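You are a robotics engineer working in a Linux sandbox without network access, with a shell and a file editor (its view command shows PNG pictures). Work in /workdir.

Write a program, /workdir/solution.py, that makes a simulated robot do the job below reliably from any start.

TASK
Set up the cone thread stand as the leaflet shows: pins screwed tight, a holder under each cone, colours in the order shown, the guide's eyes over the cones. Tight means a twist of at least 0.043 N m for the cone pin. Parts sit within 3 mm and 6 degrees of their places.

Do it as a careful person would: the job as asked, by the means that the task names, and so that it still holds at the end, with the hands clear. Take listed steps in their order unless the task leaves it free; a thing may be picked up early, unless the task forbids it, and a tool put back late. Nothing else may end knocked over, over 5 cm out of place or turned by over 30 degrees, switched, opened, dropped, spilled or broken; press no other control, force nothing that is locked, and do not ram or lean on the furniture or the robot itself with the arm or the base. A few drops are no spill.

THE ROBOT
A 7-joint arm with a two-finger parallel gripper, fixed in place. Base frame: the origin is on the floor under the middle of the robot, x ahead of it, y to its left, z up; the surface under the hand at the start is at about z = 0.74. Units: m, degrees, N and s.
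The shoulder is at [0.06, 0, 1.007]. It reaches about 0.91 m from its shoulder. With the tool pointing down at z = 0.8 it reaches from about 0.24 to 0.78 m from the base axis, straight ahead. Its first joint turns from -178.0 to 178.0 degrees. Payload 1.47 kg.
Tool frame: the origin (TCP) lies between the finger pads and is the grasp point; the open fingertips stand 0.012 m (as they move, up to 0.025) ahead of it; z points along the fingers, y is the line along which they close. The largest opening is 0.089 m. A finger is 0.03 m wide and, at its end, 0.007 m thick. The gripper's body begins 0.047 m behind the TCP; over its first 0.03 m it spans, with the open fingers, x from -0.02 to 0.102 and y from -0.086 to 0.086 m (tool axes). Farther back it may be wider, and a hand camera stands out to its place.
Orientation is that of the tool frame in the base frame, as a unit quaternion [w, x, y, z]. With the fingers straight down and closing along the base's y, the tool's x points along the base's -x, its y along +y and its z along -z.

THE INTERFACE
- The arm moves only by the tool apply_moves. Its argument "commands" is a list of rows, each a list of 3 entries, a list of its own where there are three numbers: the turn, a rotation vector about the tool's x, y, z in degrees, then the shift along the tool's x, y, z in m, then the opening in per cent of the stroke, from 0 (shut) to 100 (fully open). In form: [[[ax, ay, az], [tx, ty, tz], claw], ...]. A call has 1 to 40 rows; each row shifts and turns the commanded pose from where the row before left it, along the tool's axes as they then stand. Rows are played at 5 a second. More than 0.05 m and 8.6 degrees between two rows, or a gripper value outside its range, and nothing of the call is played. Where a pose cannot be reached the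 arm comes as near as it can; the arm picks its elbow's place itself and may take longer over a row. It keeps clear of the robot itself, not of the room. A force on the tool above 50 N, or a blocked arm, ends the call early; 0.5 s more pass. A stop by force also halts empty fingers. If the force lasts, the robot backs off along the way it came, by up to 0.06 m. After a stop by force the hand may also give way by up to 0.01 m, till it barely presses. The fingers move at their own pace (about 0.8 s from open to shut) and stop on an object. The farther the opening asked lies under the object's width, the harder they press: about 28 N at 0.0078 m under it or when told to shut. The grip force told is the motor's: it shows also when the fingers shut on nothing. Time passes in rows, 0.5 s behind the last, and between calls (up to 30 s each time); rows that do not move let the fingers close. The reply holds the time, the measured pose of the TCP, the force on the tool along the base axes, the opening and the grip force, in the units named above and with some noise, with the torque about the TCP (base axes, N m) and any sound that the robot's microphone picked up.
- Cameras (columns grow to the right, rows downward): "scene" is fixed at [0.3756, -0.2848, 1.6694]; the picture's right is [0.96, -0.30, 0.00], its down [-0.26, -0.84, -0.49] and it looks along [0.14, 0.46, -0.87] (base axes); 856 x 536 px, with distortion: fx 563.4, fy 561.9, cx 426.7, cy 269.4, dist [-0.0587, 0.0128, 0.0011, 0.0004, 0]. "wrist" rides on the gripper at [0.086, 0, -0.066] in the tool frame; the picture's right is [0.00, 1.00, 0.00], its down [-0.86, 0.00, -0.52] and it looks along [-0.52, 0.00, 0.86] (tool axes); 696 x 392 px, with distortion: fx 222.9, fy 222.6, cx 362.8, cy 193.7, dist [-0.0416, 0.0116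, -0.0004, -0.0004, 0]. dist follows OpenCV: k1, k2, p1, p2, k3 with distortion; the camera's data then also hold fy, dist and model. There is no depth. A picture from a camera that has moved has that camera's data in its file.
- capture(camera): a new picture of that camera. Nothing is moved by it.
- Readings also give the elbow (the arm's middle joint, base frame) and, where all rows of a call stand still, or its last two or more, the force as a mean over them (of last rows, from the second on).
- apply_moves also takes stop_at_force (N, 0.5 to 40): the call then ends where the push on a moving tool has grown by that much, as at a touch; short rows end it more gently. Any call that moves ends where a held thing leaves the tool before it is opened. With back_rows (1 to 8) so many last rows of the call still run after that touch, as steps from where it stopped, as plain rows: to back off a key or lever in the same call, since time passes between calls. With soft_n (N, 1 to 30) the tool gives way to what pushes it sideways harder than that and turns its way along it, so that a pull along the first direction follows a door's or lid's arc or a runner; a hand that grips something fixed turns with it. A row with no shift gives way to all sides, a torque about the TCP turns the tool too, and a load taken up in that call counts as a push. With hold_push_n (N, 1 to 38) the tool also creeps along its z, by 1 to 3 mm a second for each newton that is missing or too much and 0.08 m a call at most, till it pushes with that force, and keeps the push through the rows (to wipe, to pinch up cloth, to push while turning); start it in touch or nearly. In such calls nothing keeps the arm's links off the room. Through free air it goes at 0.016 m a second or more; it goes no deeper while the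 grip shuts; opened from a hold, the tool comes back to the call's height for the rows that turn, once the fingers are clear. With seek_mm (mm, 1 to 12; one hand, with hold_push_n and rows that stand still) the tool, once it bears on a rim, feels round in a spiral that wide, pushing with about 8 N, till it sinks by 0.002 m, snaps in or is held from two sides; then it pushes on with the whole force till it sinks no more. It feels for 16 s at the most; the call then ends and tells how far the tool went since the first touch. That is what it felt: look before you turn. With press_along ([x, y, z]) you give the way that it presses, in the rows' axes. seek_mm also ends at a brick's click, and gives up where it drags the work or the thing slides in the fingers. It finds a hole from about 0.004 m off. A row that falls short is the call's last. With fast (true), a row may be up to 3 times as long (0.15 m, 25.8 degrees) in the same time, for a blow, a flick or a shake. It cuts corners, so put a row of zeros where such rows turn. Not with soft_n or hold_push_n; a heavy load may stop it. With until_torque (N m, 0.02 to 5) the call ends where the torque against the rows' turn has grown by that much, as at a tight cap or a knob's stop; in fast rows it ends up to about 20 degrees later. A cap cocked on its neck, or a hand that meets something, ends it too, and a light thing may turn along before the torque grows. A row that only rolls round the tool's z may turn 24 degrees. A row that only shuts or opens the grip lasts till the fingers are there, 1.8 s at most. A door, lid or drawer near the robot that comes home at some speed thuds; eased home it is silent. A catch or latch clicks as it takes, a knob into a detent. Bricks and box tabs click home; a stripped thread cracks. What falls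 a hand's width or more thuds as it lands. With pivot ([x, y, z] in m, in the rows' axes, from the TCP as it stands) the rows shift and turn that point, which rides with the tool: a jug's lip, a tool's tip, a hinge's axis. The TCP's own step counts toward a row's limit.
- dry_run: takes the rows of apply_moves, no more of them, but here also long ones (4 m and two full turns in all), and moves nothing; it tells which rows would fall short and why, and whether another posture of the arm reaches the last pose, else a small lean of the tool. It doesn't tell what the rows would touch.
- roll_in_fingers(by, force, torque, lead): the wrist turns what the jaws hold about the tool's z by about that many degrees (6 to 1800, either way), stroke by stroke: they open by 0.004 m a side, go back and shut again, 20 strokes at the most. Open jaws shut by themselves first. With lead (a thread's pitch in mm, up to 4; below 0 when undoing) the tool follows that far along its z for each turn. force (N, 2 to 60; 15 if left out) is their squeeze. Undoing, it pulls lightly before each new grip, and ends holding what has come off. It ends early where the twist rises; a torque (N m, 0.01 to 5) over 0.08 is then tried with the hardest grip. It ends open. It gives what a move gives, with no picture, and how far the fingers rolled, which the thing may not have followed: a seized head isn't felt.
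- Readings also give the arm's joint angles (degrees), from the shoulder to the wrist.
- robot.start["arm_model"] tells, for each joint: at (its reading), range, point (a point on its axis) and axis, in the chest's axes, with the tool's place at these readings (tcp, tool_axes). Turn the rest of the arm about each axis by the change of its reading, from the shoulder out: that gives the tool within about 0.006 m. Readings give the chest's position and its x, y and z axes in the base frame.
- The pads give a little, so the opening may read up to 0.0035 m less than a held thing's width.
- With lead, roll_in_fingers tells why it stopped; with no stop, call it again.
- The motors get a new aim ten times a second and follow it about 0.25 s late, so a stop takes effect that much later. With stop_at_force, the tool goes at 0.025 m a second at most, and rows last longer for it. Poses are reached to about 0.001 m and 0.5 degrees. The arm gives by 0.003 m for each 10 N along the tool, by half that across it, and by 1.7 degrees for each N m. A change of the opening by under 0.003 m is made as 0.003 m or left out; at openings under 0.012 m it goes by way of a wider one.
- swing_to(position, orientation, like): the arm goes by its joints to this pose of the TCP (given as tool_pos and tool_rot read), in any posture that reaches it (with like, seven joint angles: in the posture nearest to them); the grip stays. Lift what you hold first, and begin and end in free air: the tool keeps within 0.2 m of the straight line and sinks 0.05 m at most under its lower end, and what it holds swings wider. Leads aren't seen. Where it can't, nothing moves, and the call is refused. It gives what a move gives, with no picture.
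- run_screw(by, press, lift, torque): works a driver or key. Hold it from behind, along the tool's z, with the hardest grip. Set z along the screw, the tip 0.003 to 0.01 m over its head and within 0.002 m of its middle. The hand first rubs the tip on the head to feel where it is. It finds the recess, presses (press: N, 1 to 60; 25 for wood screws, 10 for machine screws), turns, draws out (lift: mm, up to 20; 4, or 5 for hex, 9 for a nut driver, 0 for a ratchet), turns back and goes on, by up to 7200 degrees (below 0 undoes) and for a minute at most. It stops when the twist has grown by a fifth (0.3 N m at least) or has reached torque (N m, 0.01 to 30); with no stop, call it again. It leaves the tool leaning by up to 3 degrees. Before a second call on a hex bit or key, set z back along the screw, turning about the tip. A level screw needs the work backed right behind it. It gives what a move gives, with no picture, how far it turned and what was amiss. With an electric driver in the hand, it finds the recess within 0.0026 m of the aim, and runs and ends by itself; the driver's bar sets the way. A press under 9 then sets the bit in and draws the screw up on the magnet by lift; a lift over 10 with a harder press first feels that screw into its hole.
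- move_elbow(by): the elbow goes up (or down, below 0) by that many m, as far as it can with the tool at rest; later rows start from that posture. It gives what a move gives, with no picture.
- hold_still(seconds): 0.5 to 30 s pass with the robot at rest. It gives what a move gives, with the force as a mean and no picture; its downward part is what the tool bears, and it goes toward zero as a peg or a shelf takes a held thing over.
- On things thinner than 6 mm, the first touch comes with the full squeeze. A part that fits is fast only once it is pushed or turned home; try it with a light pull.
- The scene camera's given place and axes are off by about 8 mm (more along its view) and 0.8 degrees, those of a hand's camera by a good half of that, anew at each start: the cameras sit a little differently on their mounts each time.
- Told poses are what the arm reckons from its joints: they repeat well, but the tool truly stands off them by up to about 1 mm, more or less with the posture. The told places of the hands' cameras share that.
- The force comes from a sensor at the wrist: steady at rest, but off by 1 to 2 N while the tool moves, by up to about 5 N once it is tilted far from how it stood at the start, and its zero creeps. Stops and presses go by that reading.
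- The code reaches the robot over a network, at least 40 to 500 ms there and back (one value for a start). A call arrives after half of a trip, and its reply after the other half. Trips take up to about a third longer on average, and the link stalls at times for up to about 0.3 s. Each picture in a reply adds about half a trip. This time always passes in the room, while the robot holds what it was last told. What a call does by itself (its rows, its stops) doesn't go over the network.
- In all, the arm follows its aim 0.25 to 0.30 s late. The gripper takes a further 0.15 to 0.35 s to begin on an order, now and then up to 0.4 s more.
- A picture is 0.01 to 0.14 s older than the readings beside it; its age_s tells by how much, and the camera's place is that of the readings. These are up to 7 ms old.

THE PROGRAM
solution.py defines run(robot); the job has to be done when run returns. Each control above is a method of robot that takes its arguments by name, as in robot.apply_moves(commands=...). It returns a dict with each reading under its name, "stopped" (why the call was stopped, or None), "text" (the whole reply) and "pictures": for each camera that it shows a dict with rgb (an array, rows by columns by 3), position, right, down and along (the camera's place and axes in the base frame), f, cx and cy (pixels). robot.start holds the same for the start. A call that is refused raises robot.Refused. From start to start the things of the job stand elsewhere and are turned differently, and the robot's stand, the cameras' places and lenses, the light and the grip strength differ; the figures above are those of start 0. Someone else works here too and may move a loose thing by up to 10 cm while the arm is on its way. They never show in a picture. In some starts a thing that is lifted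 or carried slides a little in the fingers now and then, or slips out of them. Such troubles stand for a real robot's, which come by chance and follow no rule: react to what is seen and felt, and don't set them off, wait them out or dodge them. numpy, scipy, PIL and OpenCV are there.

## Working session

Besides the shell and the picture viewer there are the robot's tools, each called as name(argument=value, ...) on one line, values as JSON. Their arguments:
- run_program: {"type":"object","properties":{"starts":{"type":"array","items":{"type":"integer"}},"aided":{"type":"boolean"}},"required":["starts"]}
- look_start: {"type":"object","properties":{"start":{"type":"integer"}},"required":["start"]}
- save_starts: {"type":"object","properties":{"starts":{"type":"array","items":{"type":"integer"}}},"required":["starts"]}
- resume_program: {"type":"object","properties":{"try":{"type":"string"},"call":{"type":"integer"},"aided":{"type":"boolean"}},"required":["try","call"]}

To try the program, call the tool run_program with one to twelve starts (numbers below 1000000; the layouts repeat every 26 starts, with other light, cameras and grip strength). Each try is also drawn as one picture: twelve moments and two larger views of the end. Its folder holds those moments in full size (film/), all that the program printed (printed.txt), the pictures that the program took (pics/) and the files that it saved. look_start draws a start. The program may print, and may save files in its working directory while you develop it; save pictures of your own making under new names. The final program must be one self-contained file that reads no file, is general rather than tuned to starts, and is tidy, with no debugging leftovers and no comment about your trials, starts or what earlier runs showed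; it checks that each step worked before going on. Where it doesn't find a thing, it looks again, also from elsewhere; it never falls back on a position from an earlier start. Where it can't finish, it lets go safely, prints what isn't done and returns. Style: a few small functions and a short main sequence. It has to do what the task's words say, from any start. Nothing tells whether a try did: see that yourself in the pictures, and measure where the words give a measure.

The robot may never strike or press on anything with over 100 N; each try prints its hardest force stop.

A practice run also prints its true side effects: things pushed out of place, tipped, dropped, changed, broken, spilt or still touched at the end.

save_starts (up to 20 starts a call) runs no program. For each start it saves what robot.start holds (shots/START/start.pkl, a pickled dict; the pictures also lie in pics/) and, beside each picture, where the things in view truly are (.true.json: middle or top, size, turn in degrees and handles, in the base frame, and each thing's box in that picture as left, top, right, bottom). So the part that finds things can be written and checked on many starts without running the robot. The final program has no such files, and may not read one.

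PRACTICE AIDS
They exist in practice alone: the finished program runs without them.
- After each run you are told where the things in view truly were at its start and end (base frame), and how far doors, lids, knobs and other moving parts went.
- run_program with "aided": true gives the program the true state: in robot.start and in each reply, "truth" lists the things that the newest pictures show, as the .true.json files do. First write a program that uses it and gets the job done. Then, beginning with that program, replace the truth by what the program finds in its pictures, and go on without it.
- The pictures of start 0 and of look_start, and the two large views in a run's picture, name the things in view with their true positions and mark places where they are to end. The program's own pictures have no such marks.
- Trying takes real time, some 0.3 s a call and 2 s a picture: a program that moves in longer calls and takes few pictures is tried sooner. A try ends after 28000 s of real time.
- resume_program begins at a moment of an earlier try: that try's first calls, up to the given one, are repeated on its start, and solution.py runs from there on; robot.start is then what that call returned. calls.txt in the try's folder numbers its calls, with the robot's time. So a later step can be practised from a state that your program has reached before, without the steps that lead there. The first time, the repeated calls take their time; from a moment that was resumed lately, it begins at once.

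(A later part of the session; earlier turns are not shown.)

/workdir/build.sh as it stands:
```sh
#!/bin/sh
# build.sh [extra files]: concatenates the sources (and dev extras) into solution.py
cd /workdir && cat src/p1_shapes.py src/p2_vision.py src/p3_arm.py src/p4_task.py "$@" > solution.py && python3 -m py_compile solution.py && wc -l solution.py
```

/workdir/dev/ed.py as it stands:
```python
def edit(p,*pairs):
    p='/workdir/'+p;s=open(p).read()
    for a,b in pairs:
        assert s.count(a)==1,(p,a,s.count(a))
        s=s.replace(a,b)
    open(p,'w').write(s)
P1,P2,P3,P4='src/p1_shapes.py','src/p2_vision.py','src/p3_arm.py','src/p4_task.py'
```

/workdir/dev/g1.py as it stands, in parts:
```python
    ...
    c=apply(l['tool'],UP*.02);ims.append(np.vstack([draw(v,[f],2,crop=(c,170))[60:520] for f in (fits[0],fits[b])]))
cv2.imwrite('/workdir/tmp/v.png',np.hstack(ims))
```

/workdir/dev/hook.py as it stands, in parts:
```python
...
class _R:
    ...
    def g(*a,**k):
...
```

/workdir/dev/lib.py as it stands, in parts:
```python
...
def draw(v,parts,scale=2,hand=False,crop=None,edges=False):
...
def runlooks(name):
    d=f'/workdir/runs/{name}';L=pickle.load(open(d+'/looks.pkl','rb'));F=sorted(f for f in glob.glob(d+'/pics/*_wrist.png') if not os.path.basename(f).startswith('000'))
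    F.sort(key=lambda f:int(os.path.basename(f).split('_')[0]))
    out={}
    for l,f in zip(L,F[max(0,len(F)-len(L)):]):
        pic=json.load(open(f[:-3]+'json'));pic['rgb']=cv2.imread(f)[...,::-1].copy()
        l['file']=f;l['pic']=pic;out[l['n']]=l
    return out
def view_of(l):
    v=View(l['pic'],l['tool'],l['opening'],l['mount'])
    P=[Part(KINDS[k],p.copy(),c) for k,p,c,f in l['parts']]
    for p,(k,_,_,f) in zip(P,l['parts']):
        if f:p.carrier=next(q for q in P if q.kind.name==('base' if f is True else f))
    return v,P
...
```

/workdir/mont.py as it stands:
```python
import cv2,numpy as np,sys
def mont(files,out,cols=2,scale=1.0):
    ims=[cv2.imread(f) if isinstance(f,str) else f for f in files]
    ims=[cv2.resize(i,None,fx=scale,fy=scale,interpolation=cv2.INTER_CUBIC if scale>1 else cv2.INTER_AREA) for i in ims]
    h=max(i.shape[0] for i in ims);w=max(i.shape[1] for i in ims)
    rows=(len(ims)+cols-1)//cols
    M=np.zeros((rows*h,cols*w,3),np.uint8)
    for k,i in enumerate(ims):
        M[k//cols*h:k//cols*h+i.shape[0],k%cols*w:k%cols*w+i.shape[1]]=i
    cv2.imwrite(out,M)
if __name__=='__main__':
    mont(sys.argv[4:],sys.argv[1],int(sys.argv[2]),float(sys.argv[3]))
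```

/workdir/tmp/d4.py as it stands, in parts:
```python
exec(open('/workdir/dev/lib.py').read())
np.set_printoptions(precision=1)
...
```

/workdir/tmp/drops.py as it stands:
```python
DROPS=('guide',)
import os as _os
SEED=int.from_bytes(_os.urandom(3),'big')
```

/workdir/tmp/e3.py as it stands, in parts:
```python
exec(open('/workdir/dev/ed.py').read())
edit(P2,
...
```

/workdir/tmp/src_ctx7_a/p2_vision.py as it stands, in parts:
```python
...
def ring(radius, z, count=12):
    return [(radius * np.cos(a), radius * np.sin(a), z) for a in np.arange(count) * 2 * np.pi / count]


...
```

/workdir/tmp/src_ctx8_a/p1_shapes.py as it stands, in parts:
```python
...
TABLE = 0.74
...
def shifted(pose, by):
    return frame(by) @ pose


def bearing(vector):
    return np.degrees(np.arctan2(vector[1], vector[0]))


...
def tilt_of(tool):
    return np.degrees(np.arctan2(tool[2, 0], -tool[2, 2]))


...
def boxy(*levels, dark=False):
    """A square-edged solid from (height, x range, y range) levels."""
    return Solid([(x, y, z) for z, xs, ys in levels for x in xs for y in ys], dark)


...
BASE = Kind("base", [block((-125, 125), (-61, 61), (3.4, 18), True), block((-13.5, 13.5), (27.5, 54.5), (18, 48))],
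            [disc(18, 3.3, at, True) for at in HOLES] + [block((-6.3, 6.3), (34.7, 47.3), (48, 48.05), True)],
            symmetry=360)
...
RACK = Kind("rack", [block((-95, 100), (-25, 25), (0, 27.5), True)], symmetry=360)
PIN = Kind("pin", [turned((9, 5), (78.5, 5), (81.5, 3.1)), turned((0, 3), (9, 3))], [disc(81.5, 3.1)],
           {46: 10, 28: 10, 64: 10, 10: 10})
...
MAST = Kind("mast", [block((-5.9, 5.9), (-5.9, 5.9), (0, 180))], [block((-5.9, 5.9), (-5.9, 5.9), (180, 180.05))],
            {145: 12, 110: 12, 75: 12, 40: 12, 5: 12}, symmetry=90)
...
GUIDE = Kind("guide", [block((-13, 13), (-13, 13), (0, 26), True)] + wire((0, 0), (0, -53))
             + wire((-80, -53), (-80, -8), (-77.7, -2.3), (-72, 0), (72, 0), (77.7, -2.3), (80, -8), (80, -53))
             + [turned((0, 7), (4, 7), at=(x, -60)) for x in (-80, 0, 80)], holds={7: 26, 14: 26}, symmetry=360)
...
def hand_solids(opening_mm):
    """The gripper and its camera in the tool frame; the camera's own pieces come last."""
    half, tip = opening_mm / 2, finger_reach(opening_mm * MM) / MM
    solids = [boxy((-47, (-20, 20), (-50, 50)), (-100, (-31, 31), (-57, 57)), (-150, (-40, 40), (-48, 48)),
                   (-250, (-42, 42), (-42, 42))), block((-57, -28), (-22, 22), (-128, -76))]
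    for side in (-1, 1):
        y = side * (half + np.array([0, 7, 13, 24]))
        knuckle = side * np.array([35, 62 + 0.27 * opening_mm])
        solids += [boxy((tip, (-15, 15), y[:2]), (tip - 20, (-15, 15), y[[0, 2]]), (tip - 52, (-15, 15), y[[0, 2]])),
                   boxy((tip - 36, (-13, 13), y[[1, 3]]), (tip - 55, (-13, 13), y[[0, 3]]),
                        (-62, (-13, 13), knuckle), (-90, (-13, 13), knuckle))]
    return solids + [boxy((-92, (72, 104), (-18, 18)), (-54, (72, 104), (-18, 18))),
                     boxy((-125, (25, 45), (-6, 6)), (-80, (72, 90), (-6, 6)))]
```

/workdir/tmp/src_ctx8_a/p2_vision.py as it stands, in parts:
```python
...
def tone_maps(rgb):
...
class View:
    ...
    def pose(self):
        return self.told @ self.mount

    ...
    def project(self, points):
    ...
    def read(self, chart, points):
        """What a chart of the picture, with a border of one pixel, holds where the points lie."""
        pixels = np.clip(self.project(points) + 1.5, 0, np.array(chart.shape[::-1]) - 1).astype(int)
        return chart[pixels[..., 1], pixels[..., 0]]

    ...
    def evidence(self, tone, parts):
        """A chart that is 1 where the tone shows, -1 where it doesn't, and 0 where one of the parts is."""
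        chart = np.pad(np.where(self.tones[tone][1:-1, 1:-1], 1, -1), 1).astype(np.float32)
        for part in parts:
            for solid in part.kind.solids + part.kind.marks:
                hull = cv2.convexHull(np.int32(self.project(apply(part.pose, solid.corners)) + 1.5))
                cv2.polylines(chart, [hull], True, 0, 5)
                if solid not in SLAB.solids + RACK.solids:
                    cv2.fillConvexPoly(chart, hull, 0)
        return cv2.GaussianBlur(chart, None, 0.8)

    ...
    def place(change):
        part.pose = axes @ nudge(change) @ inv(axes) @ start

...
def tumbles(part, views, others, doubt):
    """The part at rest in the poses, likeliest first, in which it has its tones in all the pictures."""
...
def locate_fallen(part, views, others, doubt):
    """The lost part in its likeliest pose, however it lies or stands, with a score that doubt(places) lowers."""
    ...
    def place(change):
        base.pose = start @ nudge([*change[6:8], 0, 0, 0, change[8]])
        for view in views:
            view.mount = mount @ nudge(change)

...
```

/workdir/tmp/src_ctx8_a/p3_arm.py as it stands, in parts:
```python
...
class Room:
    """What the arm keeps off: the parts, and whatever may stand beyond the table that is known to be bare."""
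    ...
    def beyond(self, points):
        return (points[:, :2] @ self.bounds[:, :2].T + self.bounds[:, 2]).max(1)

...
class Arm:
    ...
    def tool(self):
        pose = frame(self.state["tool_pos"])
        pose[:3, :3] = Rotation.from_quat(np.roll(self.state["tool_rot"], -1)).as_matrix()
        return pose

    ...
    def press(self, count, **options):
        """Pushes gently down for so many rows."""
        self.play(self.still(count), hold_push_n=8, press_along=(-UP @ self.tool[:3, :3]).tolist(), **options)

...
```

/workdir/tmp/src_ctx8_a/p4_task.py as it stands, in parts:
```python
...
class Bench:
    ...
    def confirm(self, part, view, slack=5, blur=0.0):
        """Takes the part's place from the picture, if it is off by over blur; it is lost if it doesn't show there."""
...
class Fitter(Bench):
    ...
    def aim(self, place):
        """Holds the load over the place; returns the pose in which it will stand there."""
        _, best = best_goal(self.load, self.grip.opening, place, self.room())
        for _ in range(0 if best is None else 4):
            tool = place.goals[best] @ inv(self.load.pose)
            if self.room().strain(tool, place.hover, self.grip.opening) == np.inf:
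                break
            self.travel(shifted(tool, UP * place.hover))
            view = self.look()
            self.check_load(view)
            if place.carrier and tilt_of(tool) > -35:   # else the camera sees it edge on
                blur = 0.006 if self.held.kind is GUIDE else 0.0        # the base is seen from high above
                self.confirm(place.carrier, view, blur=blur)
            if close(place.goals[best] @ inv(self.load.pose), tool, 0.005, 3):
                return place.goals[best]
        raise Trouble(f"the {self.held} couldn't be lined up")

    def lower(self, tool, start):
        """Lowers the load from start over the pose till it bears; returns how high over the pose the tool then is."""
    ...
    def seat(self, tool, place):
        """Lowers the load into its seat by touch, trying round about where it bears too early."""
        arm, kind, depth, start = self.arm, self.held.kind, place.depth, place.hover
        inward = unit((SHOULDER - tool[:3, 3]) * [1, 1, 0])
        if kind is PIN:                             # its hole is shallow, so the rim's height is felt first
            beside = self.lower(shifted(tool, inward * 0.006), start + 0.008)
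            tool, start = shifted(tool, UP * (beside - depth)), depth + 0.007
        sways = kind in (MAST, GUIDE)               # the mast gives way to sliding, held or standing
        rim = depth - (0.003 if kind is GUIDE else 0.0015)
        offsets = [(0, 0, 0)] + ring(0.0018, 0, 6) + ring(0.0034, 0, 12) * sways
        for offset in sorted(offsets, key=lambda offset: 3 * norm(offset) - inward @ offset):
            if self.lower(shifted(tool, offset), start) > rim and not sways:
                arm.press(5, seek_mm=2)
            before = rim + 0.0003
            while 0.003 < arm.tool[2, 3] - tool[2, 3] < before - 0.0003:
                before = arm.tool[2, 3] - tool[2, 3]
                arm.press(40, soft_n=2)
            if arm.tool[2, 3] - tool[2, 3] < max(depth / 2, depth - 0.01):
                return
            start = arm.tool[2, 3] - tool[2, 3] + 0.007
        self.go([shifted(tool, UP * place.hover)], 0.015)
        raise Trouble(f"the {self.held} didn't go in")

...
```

```bash
cd /workdir && awk -F'#' '{split($2,a," "); if (a[1]>=482 && a[1]<=489) print}' runs/037_start2010/log.txt | grep -v "review\|-> \[\]" | cut -c1-200; cat > tmp/d5.py <<'E'
exec(open('/workdir/dev/lib.py').read())
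ims=[]
for run,ns,c in (('2010',(486,),[.534,.38,.76]),('2003',(475,472),[.635,.383,.753]),('2009',(465,),[.411,.385,.753]),('2012',(470,467),[.684,.373,.753])):
  L=runlooks('037_start'+run)
  for n in ns:
    n=min(L,key=lambda k:abs(k-n))
    v,P=view_of(L[n]);im=draw(v,[],2,crop=(c,120),hand=run=='2010');cv2.putText(im,f'{run} {n}',(5,25),0,.8,(0,255,255),2);ims.append(im)
cv2.imwrite('tmp/v.png',np.vstack([np.hstack(ims[:3]),np.hstack((ims[3:]+ims)[:3])]))
E
OMP_NUM_THREADS=1 python3 tmp/d5.py
```

```text
1070.1 #482    -> guide[531.9 392.9 753.1] y-168.7 up90 LOST score 0.70 mid [534.4 380.1 753.1] [] cpu14.6
1070.1 #482   -> guide[531.9 392.9 753.1] y-168.7 up90 None
1070.1 #482  next_leg guide[531.9 392.9 753.1] y-168.7 up90 place[583.5 219.5 918. ]
1070.1 #482   -> ['grip(turn270 t0 L14 o54 s0 c3.4)', 'place[662.6 106.2 753. ] table up90 y-152'] cpu22.1
1070.1 #482  take guide[531.9 392.9 753.1] y-168.7 up90 grip(turn270 t0 L14 o54 s0 c3.4)
1070.1 #482   reach_round guide[531.9 392.9 753.1] y-168.7 up90 grip(turn270 t0 L14 o54 s0 c3.4)
1070.1 #484      . apply 15  [537.7 363.7 823.3] h101.6 t-0.3 F [ 0.2 -0.7  0.1] M-0.030 w53.4 g0 J26,35,14,94,-10,52,-58 e29  
1105.0 #486      . apply 3  [537.7 364.1 817.9] h101.1 t0.3 F [ 0.2 -0.7  0.2] M-0.020 w53.4 g0 J26,35,14,94,-10,52,-58 e31  
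1107.5 #487      . apply 4 {'stop_at_force': 8} [538.6 365.9 772.8] h101.8 t0.2 F [-0.8 -1.1  6. ] M0.000 w53.4 g0 J26,40,13,95,-12,46,-57 e32  
1110.7 #487    let_go
1110.7 #488       . apply 1  [538.5 365.9 772.8] h101.8 t0.2 F [-0.8 -1.1  5.9] M-0.010 w53.4 g0 J26,40,13,95,-12,46,-57 e32  
1111.7 #489       . apply 4  [538.  364.9 823.7] h101.6 t-0.2 F [ 0.2 -0.5 -0.1] M-0.030 w53.4 g0 J26,35,14,94,-11,53,-58 e30  
1113.3 #489    !! TROUBLE the fingers didn't get round the guide 0.08
1113.3 #489  search guide[531.9 392.9 753.1] y-168.7 up90 LOST
1113.3 #489   scan guide[531.9 392.9 753.1] y-168.7 up90 LOST [534.4 380.1 753.1]
```

View /workdir/tmp/v.png

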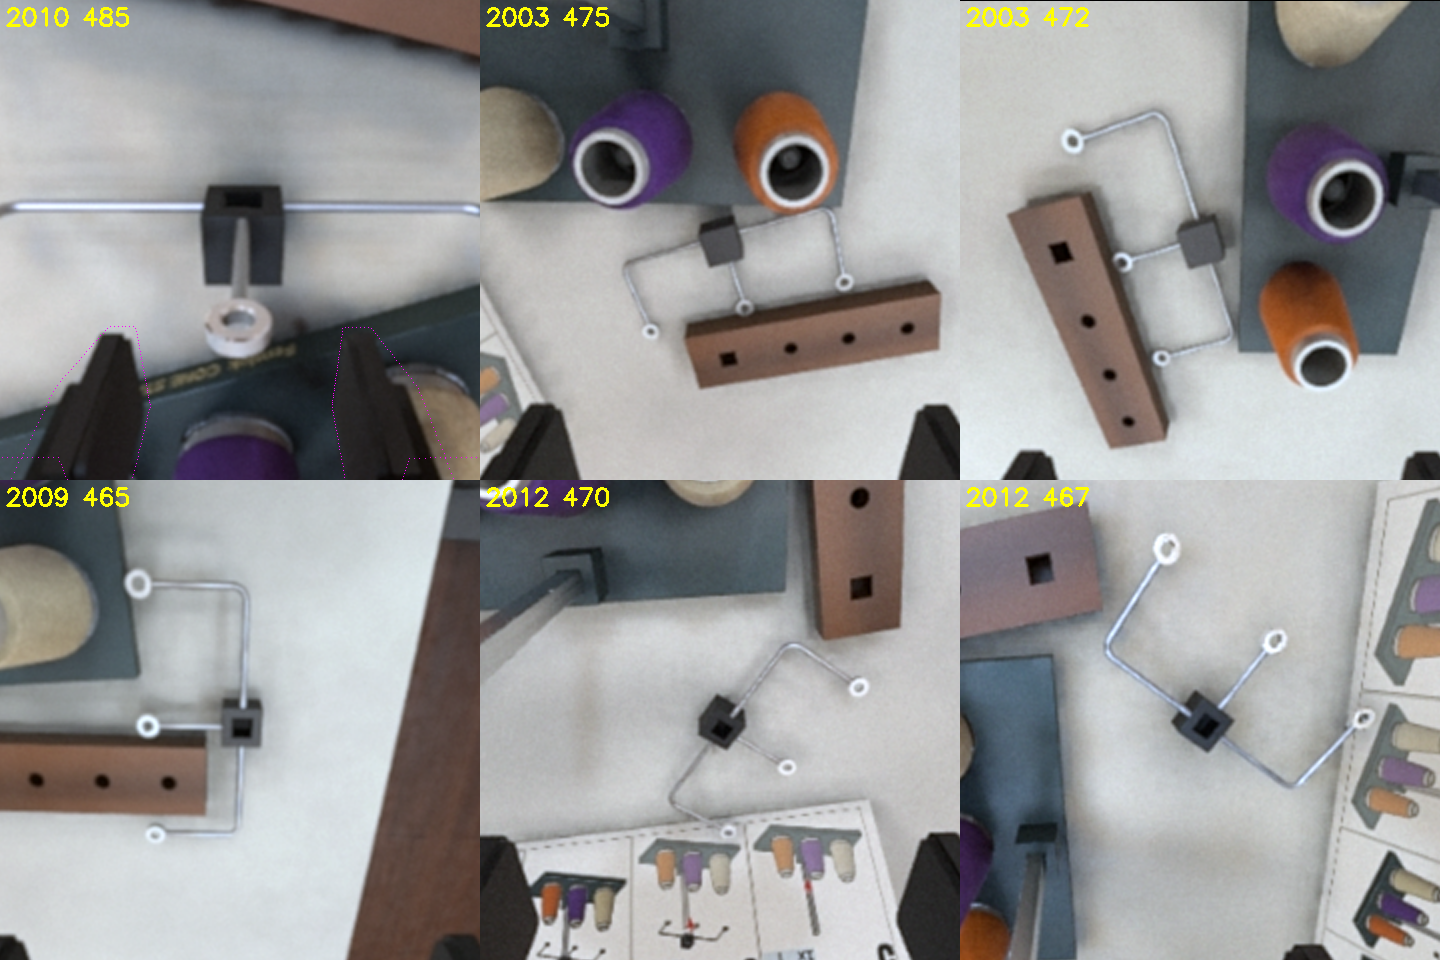

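```bash
cd /workdir && cat > tmp/e4.py <<'E'
exec(open('/workdir/dev/ed.py').read())
edit(P1,
('boxy((-47, (-20, 20), (-50, 50)), (-100, (-31, 31), (-57, 57))','boxy((-47, (-20, 32), (-50, 50)), (-100, (-31, 32), (-57, 57))'),
('''    for part in parts:
        if part.kind in (BASE, RACK):
            slab, local = part.kind.solids[0].corners, (points - part.position) @ part.pose[:3, :3]
            level[((local > slab.min(0)) & (local < slab.max(0)))[..., :2].all(-1)] = TABLE + slab[:, 2].max()
''','''    for part in parts:
        for solid in part.kind.solids if part.kind in (BASE, RACK) else ():
            box, local = solid.corners, (points - part.position) @ part.pose[:3, :3]
            level[((local > box.min(0)) & (local < box.max(0)))[..., :2].all(-1)] = TABLE + box[:, 2].max()
'''))
edit(P4,
('''                blur = 0.006 if self.held.kind is GUIDE else 0.0        # the base is seen from high above
                self.confirm(place.carrier, view, blur=blur)
''','''                poor = self.held.kind is GUIDE or tilt_of(tool) > 40    # seen from high above, or aslant
                self.confirm(place.carrier, view, blur=0.006 * poor)
'''),
('''        sways = kind in (MAST, GUIDE)               # the mast gives way to sliding, held or standing
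        rim = depth - (0.003 if kind is GUIDE else 0.0015)
        offsets = [(0, 0, 0)] + ring(0.0018, 0, 6) + ring(0.0034, 0, 12) * sways
        for offset in sorted(offsets, key=lambda offset: 3 * norm(offset) - inward @ offset):
            if self.lower(shifted(tool, offset), start) > rim and not sways:
                arm.press(5, seek_mm=2)
            before = rim + 0.0003
            while 0.003 < arm.tool[2, 3] - tool[2, 3] < before - 0.0003:
                before = arm.tool[2, 3] - tool[2, 3]
                arm.press(40, soft_n=2)
''','''        sways = kind in (PIN, MAST, GUIDE)          # these would give way if they were slid about
        rim = depth - {PIN: 0.0006, GUIDE: 0.003}.get(kind, 0.0015)
        home, rows = (-depth, 15) if kind is PIN else (0.003, 40)       # a pin has to be pressed home to stay up
        offsets = [(0, 0, 0)] + ring(0.0018, 0, 6) + ring(0.0034, 0, 12) * sways
        for offset in sorted(offsets, key=lambda offset: 3 * norm(offset) - inward @ offset):
            if self.lower(shifted(tool, offset), start) > rim and not sways:
                arm.press(5, seek_mm=2)
            before = rim + 0.0003
            while home < arm.tool[2, 3] - tool[2, 3] < before - 0.0003:
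                before = arm.tool[2, 3] - tool[2, 3]
                arm.press(rows, soft_n=2)
'''))
E
python3 tmp/e4.py; cat dev/f1.py; cat > tmp/d3.py <<'E'
exec(open('/workdir/dev/lib.py').read())
np.set_printoptions(precision=1)
for run,ns in (('037_start2023',(159,202,216,259,285)),):
    L=runlooks(run);ks=sorted(L)
    for n in ns:
        i=ks.index(min(ks,key=lambda k:abs(k-n)));n=ks[i]
        V=[view_of(L[k])[0] for k in ks[i-3:i+1]];P=view_of(L[n])[1];g=next(p for p,l in zip(P,L[n]['lost']) if l)
        room=Room([p for p in P if p is not g],L[n]['bare']);spot=g.middle
        doubt=lambda pl:(6*room.beyond(pl)).clip(0,.5)+norm((pl-spot)[:,:2],axis=1)
        t=time.time();f=locate_fallen(g,V,[p for p in P if p is not g],doubt)
        r=tumbles(g,V,[p for p in P if p is not g],doubt)[0]
        print(run,n,f.middle*1e3,'yaw %.0f lean %.0f score %.2f cpu %.0f'%(bearing(f.pose[:3,2]),np.degrees(np.arccos(f.pose[2,2])),f.score,time.time()-t),'rough',r.middle*1e3,'%.0f %.2f'%(np.degrees(np.arccos(r.pose[2,2])),r.score),flush=True)
E
OMP_NUM_THREADS=1 python3 tmp/d3.py; sed -n 1,33p src/p2_vision.py
```

```text
exec(open('/workdir/dev/lib.py').read())
np.set_printoptions(precision=1,suppress=True,linewidth=200)
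name,n=sys.argv[1],int(sys.argv[2]);kind=KINDS[sys.argv[3]]
L=runlooks(name);N=[m for m in sorted(L) if m<=n][-4:];l=L[N[-1]]
V=[View(L[m]['pic'],L[m]['tool'],L[m]['opening'],L[m]['mount']) for m in N]
P=mkparts(l['parts']);part=next(p for p,x in zip(P,l['lost']) if x and p.kind is kind);O=[p for p,x in zip(P,l['lost']) if not x]
room=Room(O,l['bare']);spot=part.middle
doubt=lambda places:(6*room.beyond(places)).clip(0,0.5)+norm((places-spot)[:,:2],axis=1)
if __name__=='__main__':
    R=tumbles(part,V,O,doubt)
    for r in distinct(R,.02,180)[:4]:print('rough',r.middle*1e3,r.pose[:3,2],round(r.score,2))
    t=time.time();f=locate_fallen(part,V,O,doubt);print(f.middle*1e3,f.pose[:3,2],f.score,time.time()-t)
    T=[t for t in l['truth'] or [] if kind.name in t['name'].split()[-1]];print(T)
    cv2.imwrite('/workdir/tmp/v.png',np.hstack([draw(v,[f],2,crop=(f.middle,100)) for v in V]))
037_start2023 159 [589.  291.2 763. ] yaw 166 lean 90 score 0.66 cpu 2 rough [589.  291.2 762.3] 87 1.66
037_start2023 202 [626.7 288.4 812.3] yaw 0 lean 0 score 0.12 cpu 2 rough [708.  377.8 763.1] 86 0.41
037_start2023 216 [624.6 291.6 809.3] yaw 125 lean 5 score 0.11 cpu 2 rough [693.8 254.3 761.2] 87 0.31
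037_start2023 259 [626.2 290.8 817. ] yaw 0 lean 0 score 0.10 cpu 2 rough [715.6 257.  763.6] 89 0.37
037_start2023 286 [627.1 288.4 812.3] yaw 0 lean 0 score 0.11 cpu 2 rough [750.2 343.5 759.2] 91 0.39


# ---------------------------------------------------------------- pictures

COLOURS = ["cream", "purple", "orange"]             # the leaflet's order
TONES = {           # ranges of lightness (the table's is 1), of red over blue, and of both over green
    "teal": [(0.22, 0.72), (-0.5, -0.08), (-0.14, 0.02)],
    "brown": [(0.25, 0.72), (0.1, 0.7), (0.02, 0.16)],
    "grey": [(0.55, 1.2), (-0.35, -0.03), (-0.04, 0.07)],
    "slate": [(0.1, 0.62), (-0.45, 0.08), (-0.05, 0.08)],
    "dark": [(0, 0.55), (-2, 2), (-2, 2)],
    "cream": [(0.45, 1.15), (0.11, 0.5), (-0.1, 0.025)],
    "purple": [(0.1, 0.7), (-0.8, -0.05), (0.25, 0.9)],
    "orange": [(0.15, 0.8), (0.85, 1.9), (0.0, 0.35)],
}


def tone_maps(rgb):
    red, green, blue = np.moveaxis(cv2.GaussianBlur(rgb, None, 0.6), 2, 0)
    light = (red + green + blue) / 3
    traits = light, (red - blue) / (light + 0.05), ((red + blue) / 2 - green) / (light + 0.05)
    maps = {tone: np.all([(low <= trait) & (trait <= high) for trait, (low, high) in zip(traits, ranges)], axis=0)
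            for tone, ranges in TONES.items()}
    maps["thread"] = np.any([maps[colour] for colour in COLOURS], axis=0)
    maps["edge"] = cv2.morphologyEx(light, cv2.MORPH_GRADIENT, np.ones((5, 5))) > 0.1
    maps["shine"] = cv2.morphologyEx(light, cv2.MORPH_TOPHAT, np.ones((9, 9))) > 0.15
    table = cv2.medianBlur(np.uint8(np.where(light > 0.7, light, 1).clip(0, 1.5) * 160), 61) / 160
    on_base = cv2.morphologyEx(np.uint8(maps["teal"]), cv2.MORPH_CLOSE, np.ones((25, 25))) > 0
    maps["odd"] = ((abs(light - table) > 0.12) | on_base) & ~maps["teal"] & ~maps["brown"]
    return {**maps, **{"not " + tone: ~found for tone, found in maps.items()}}


class View:
```

```bash
cd /workdir && cat > tmp/d8.py <<'E'
exec(open('/workdir/dev/lib.py').read())
L=runlooks('037_start2023');rows=[]
for n in (192,195,199,202,159):
    n=min(L,key=lambda k:abs(k-n))
    v,P=view_of(L[n]);c=v.project(np.array([.626,.32,.782])).astype(int);sl=np.s_[max(0,c[1]-70):max(0,c[1]-70)+140,c[0]-70:c[0]+70]
    M=tone_maps(v.rgb);light=cv2.GaussianBlur(v.rgb,None,.6).mean(2)
    on_base=cv2.morphologyEx(np.uint8(M["teal"]),cv2.MORPH_CLOSE,np.ones((25,25)))>0
    new=on_base&~M['teal']&(light>.3)
    ims=[(np.clip(v.rgb*200,0,255)).astype(np.uint8)[...,::-1][sl]]+[np.repeat(np.uint8(m[sl])[...,None]*255,3,2) for m in (M['shine'],M['odd'],new)]
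    rows.append(cv2.resize(np.vstack(ims),None,fx=1.6,fy=1.6))
cv2.imwrite('tmp/v.png',np.hstack(rows))
E
OMP_NUM_THREADS=1 python3 tmp/d8.py
```

```text
(no output)
```

View /workdir/tmp/v.png

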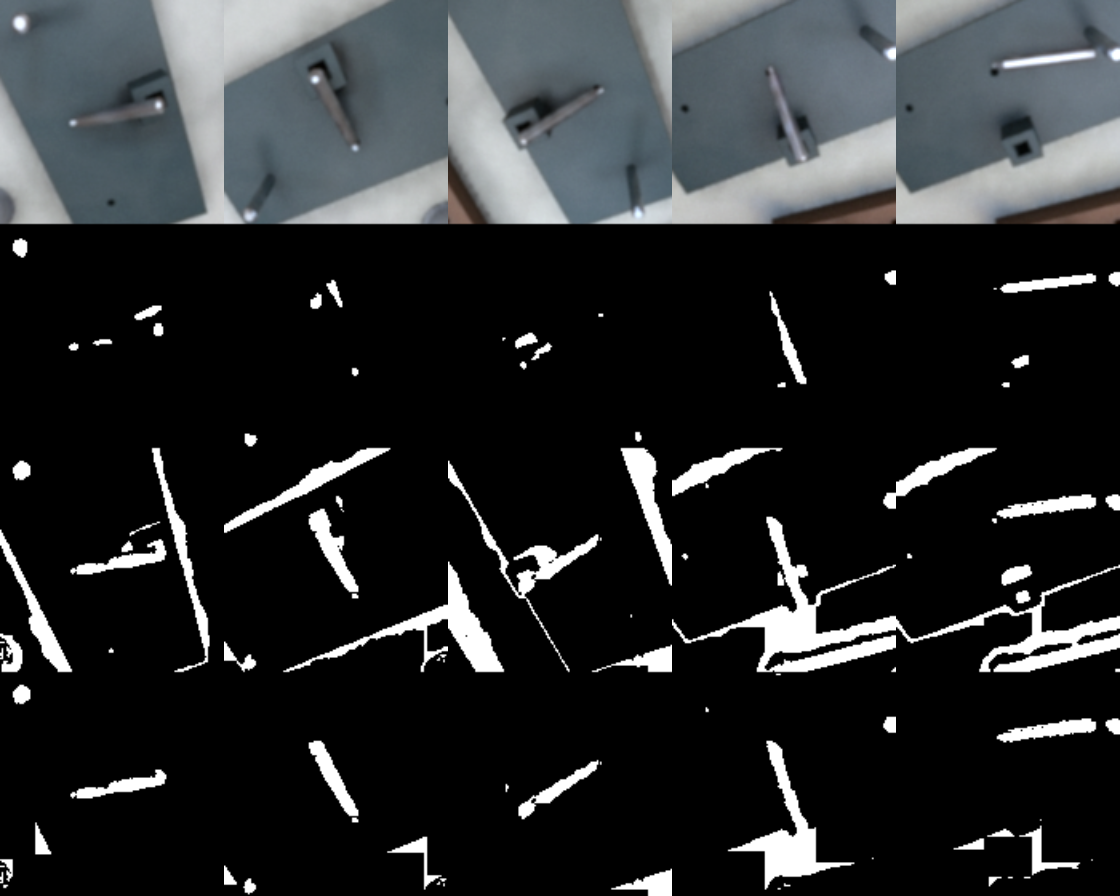

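```bash
cd /workdir && cat > tmp/e5.py <<'E'
exec(open('/workdir/dev/ed.py').read())
edit(P2,
('''    maps["shine"] = cv2.morphologyEx(light, cv2.MORPH_TOPHAT, np.ones((9, 9))) > 0.15
''',''),
('''    maps["odd"] = ((abs(light - table) > 0.12) | on_base) & ~maps["teal"] & ~maps["brown"]
''','''    maps["odd"] = ((abs(light - table) > 0.12) | on_base) & ~maps["teal"] & ~maps["brown"]
    maps["shine"] = cv2.morphologyEx(light, cv2.MORPH_TOPHAT, np.ones((9, 9))) > 0.15
    maps["shine"] |= on_base & ~maps["teal"] & (light > 0.3)
'''))
E
python3 tmp/e5.py; OMP_NUM_THREADS=1 python3 tmp/d3.py; grep -n '"shine"\|shine' src/p2_vision.py | cut -c1-120; OMP_NUM_THREADS=1 OUT=tmp/a.png python3 dev/t2.py pin | sed 's/\. / /g; s/  */ /g'; head -30 dev/t6.py
```

```text
037_start2023 159 [588.  290.3 763. ] yaw 168 lean 90 score 0.66 cpu 2 rough [588.  290.3 763.7] 86 1.64
037_start2023 202 [625.8 319.3 792.2] yaw -88 lean 146 score 0.37 cpu 2 rough [625.8 319.3 791.9] 146 0.92
037_start2023 216 [624.9 319.8 792. ] yaw -80 lean 146 score 0.39 cpu 2 rough [624.9 319.8 789.2] 146 0.97
037_start2023 259 [626.1 319.2 792.4] yaw -82 lean 147 score 0.37 cpu 2 rough [626.1 319.2 789.4] 147 0.92
037_start2023 286 [626.5 312.7 787.2] yaw -80 lean 133 score 0.34 cpu 2 rough [626.5 312.7 784. ] 133 0.86
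29:    maps["shine"] = cv2.morphologyEx(light, cv2.MORPH_TOPHAT, np.ones((9, 9))) > 0.15
30:    maps["shine"] |= on_base & ~maps["teal"] & (light > 0.3)
294:    PIN: [("shine", spine(*range(12, 80, 6)), 1), ("not shine", taper((20, 8), (70, 8), 3) + spine(4, 86), 0.5),
ok 11.2 pin 90 fallen | 0.45 [-1 1 0.] 90 y18 1s
ok 12.1 pin 90 fallen | 0.72 [ 1 -0 0.] 90 y162 1s
ok 14.1 pin 90 fallen | 0.65 [-1 -0 0.] 90 y38 1s
ok 16.0 pin 90 fallen | 0.54 [3 1 0.] 90 y-126 1s
ok 16.3 pin 90 fallen | 0.63 [-2 -1 0.] 90 y-165 1s
ok 17.2 pin 90 fallen | 0.73 [0 1 0.] 90 y10 1s
ok 8.1 pin 90 fallen | 0.61 [-2 1 0.] 90 y-100 1s
# false positives: look for a kind that is NOT lost, in the drop views
exec(open('/workdir/dev/lib.py').read())
np.set_printoptions(precision=0,suppress=True,linewidth=200)
FIRST={}
for k in drops():FIRST.setdefault(k['name'].split('.')[0],k)
M=pickle.load(open('tmp/mounts.pkl','rb'))
for kn in sys.argv[1:]:
  r=[];ims=[]
  for k in drops():
    s=int(k['name'].split('.')[0]);k['mount'],bp=M[s]
    if k['name'] in('11.0','16.1','16.2'):continue
    V=views_of(k);P=dropparts(k);P[0].pose=bp
    old=pickle.load(open(f'tmp/fall_{s}.pkl','rb'));P+=[Part(KINDS[n],p) for j,(n,p) in old.items() if j<=int(k['name'].split('.')[1])]
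    B=ConvexHull(np.vstack([p.cloud for p in mkparts(FIRST[str(s)]['parts'])])[:,:2]).equations
    def doubt(pl):return ((pl[:,:2]@B[:,:2].T+B[:,2]).max(1)*6).clip(0,.5)+norm((pl-k['at'])[:,:2],axis=1)
    kind,col=(CONE,kn) if kn in COLOURS else (KINDS[kn],'')
    f=locate_fallen(Part(kind,frame(k['at']),col),V,P,doubt)
    r.append((round(float(f.score),2),k['name']))
    v=min(V,key=lambda v:norm(v.project(f.middle)-[360,130]))
    im=np.ascontiguousarray(draw(v,[f],2,crop=(f.middle,55)));cv2.putText(im,f"{k['name']} {kn} {f.score:.2f}",(2,12),0,.45,(0,0,255));ims.append((f.score,im))
  print(kn,sorted(r,reverse=True)[:8],flush=True)
  cv2.imwrite(f'tmp/fp_{kn}.png',np.hstack([i for s,i in sorted(ims,key=lambda x:-x[0])[:6]]))
```

```bash
cd /workdir && export OMP_NUM_THREADS=1; (timeout 500 python3 dev/t6.py pin > tmp/o1.txt 2>&1 &  timeout 550 python3 dev/sim.py 0 1 2 3 4 5 6 7 8 9 10 11 12 13 14 15 16 17 18 19 20 21 22 23 24 25 > tmp/o2.txt 2>&1; wait); cat tmp/o1.txt; cut -c1-220 tmp/o2.txt | sed 's/^\([0-9]*\) .* \(M[^ ]* G[^|]*|.*\)/\1 \2/'
```

```text
pin [(0.56, '14.3'), (0.3, '12.0'), (0.29, '14.5'), (0.26, '12.1'), (0.23, '17.4'), (0.23, '16.6'), (0.21, '11.4'), (0.18, '16.0')]
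0 M15:2/8 G30:4/23 | gap 22 guide reach 36 mast bend 22 cpu 31
1 M30:3/15 G:4/23 | gap 23 pin reach 6 pin bend 28 cpu 29
2 M30:3/8 G:2/23 | gap 20 guide reach 8 pin bend 28 cpu 27
3 M30:3/8 G60s:18/23 | gap 20 pin reach 13 mast bend 27 cpu 29
4 M15:2/8 G15:3/23 | gap 21 pin reach 11 purple cone bend 26 cpu 30
5 M15:2/8 G30:4/23 | gap 21 mast reach 15 purple cone bend 21 cpu 30
6 M:1/8 G:2/23 | gap 21 cream cone reach 15 holder bend 27 cpu 31
7 M15:2/8 G15:2/23 | gap 21 guide reach 56 orange cone bend 26 cpu 32
8 M15:2/15 G45:13/23 | gap 20 purple cone reach 15 guide bend 11 cpu 30
9 M15:2/15 G30:4/23 | gap 20 cream cone reach 10 pin bend 21 cpu 31
10 M15:2/8 G30:4/23 | gap 20 pin reach 20 mast bend 19 cpu 30
11 M:1/13 G:2/23 | gap 20 pin reach 45 purple cone bend 28 cpu 32
12 M15:2/15 G15:3/23 | gap 20 holder reach 20 mast bend 27 cpu 30
13 M30:3/8 G30:4/23 | gap 21 pin reach 19 pin bend 24 cpu 28
14 M:1/8 G:2/23 | gap 20 holder reach 28 cream cone bend 24 cpu 39
15 M15:2/8 G15:3/15>table15 G15:3/23 | gap 20 holder reach 15 mast bend 26 cpu 42
16 M15:2/8 G:2/23 | gap 21 holder reach 15 guide bend 31 cpu 34
```

```bash
cd /workdir; export OMP_NUM_THREADS=1; (timeout 500 python3 dev/sim.py 17 18 19 20 21 > tmp/o1.txt 2>&1 &  timeout 550 python3 dev/sim.py 22 23 24 25 > tmp/o2.txt 2>&1; wait); cat tmp/o1.txt tmp/o2.txt | cut -c1-220 | sed 's/^\([0-9]*\) .* \(M[^ ]* G[^|]*|.*\)/\1 \2/'; grep -h "next_leg guide" -A1 runs/029_start15/log.txt runs/034_start1[0-9]*/log.txt | grep -c "table"; grep "next_leg guide" -A1 runs/029_start15/log.txt | head -4 | cut -c1-150; cp -r src tmp/src_ctx8_b
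```

```text
17 M:2/8 G45:7/23 | gap 20 guide reach 15 guide bend 32 cpu 31
18 M30:4/8 G30:5/23 | gap 21 cream cone reach 12 guide bend 22 cpu 31
19 M15:2/8 G:2/23 | gap 21 holder reach 36 mast bend 24 cpu 34
20 M:1/8 G:2/23 | gap 21 pin reach 31 purple cone bend 26 cpu 33
21 M30:3/8 G45s:10/15>table45 G:2/23 | gap 21 holder reach 5 pin bend 9 cpu 35
22 M:2/8 G15:2/23 | gap 21 holder reach 23 mast bend 27 cpu 29
23 M15:2/8 G:2/23 | gap 21 pin reach 42 holder bend 25 cpu 35
24 M:1/8 G:2/23 | gap 21 holder reach 29 holder bend 27 cpu 31
25 M15:2/8 G:3/23 | gap 20 holder reach 20 mast bend 23 cpu 34
2
1516.0 #598  next_leg guide[145.5 763.2 740. ] y150.5 up0 place[394.2 605.3 918. ]
1516.0 #598   -> ['grip(turn270 t15 L7 o54 s0 c2.9)', 'place[526.4 307.3 740. ] table up0 y-150'] cpu3.9
--
1585.2 #626  next_leg guide[525.9 308.9 740.9] y-149.9 up0 place[394.2 605.3 918. ]
```

```bash
cd /workdir && echo "DROPS=('pin',);STEPS=STEPS[:3]
import os as _os
SEED=int.from_bytes(_os.urandom(3),'big')" > tmp/drops.py; ./build.sh dev/hook.py tmp/drops.py dev/e_drop.py
```

```text
1641 solution.py
```

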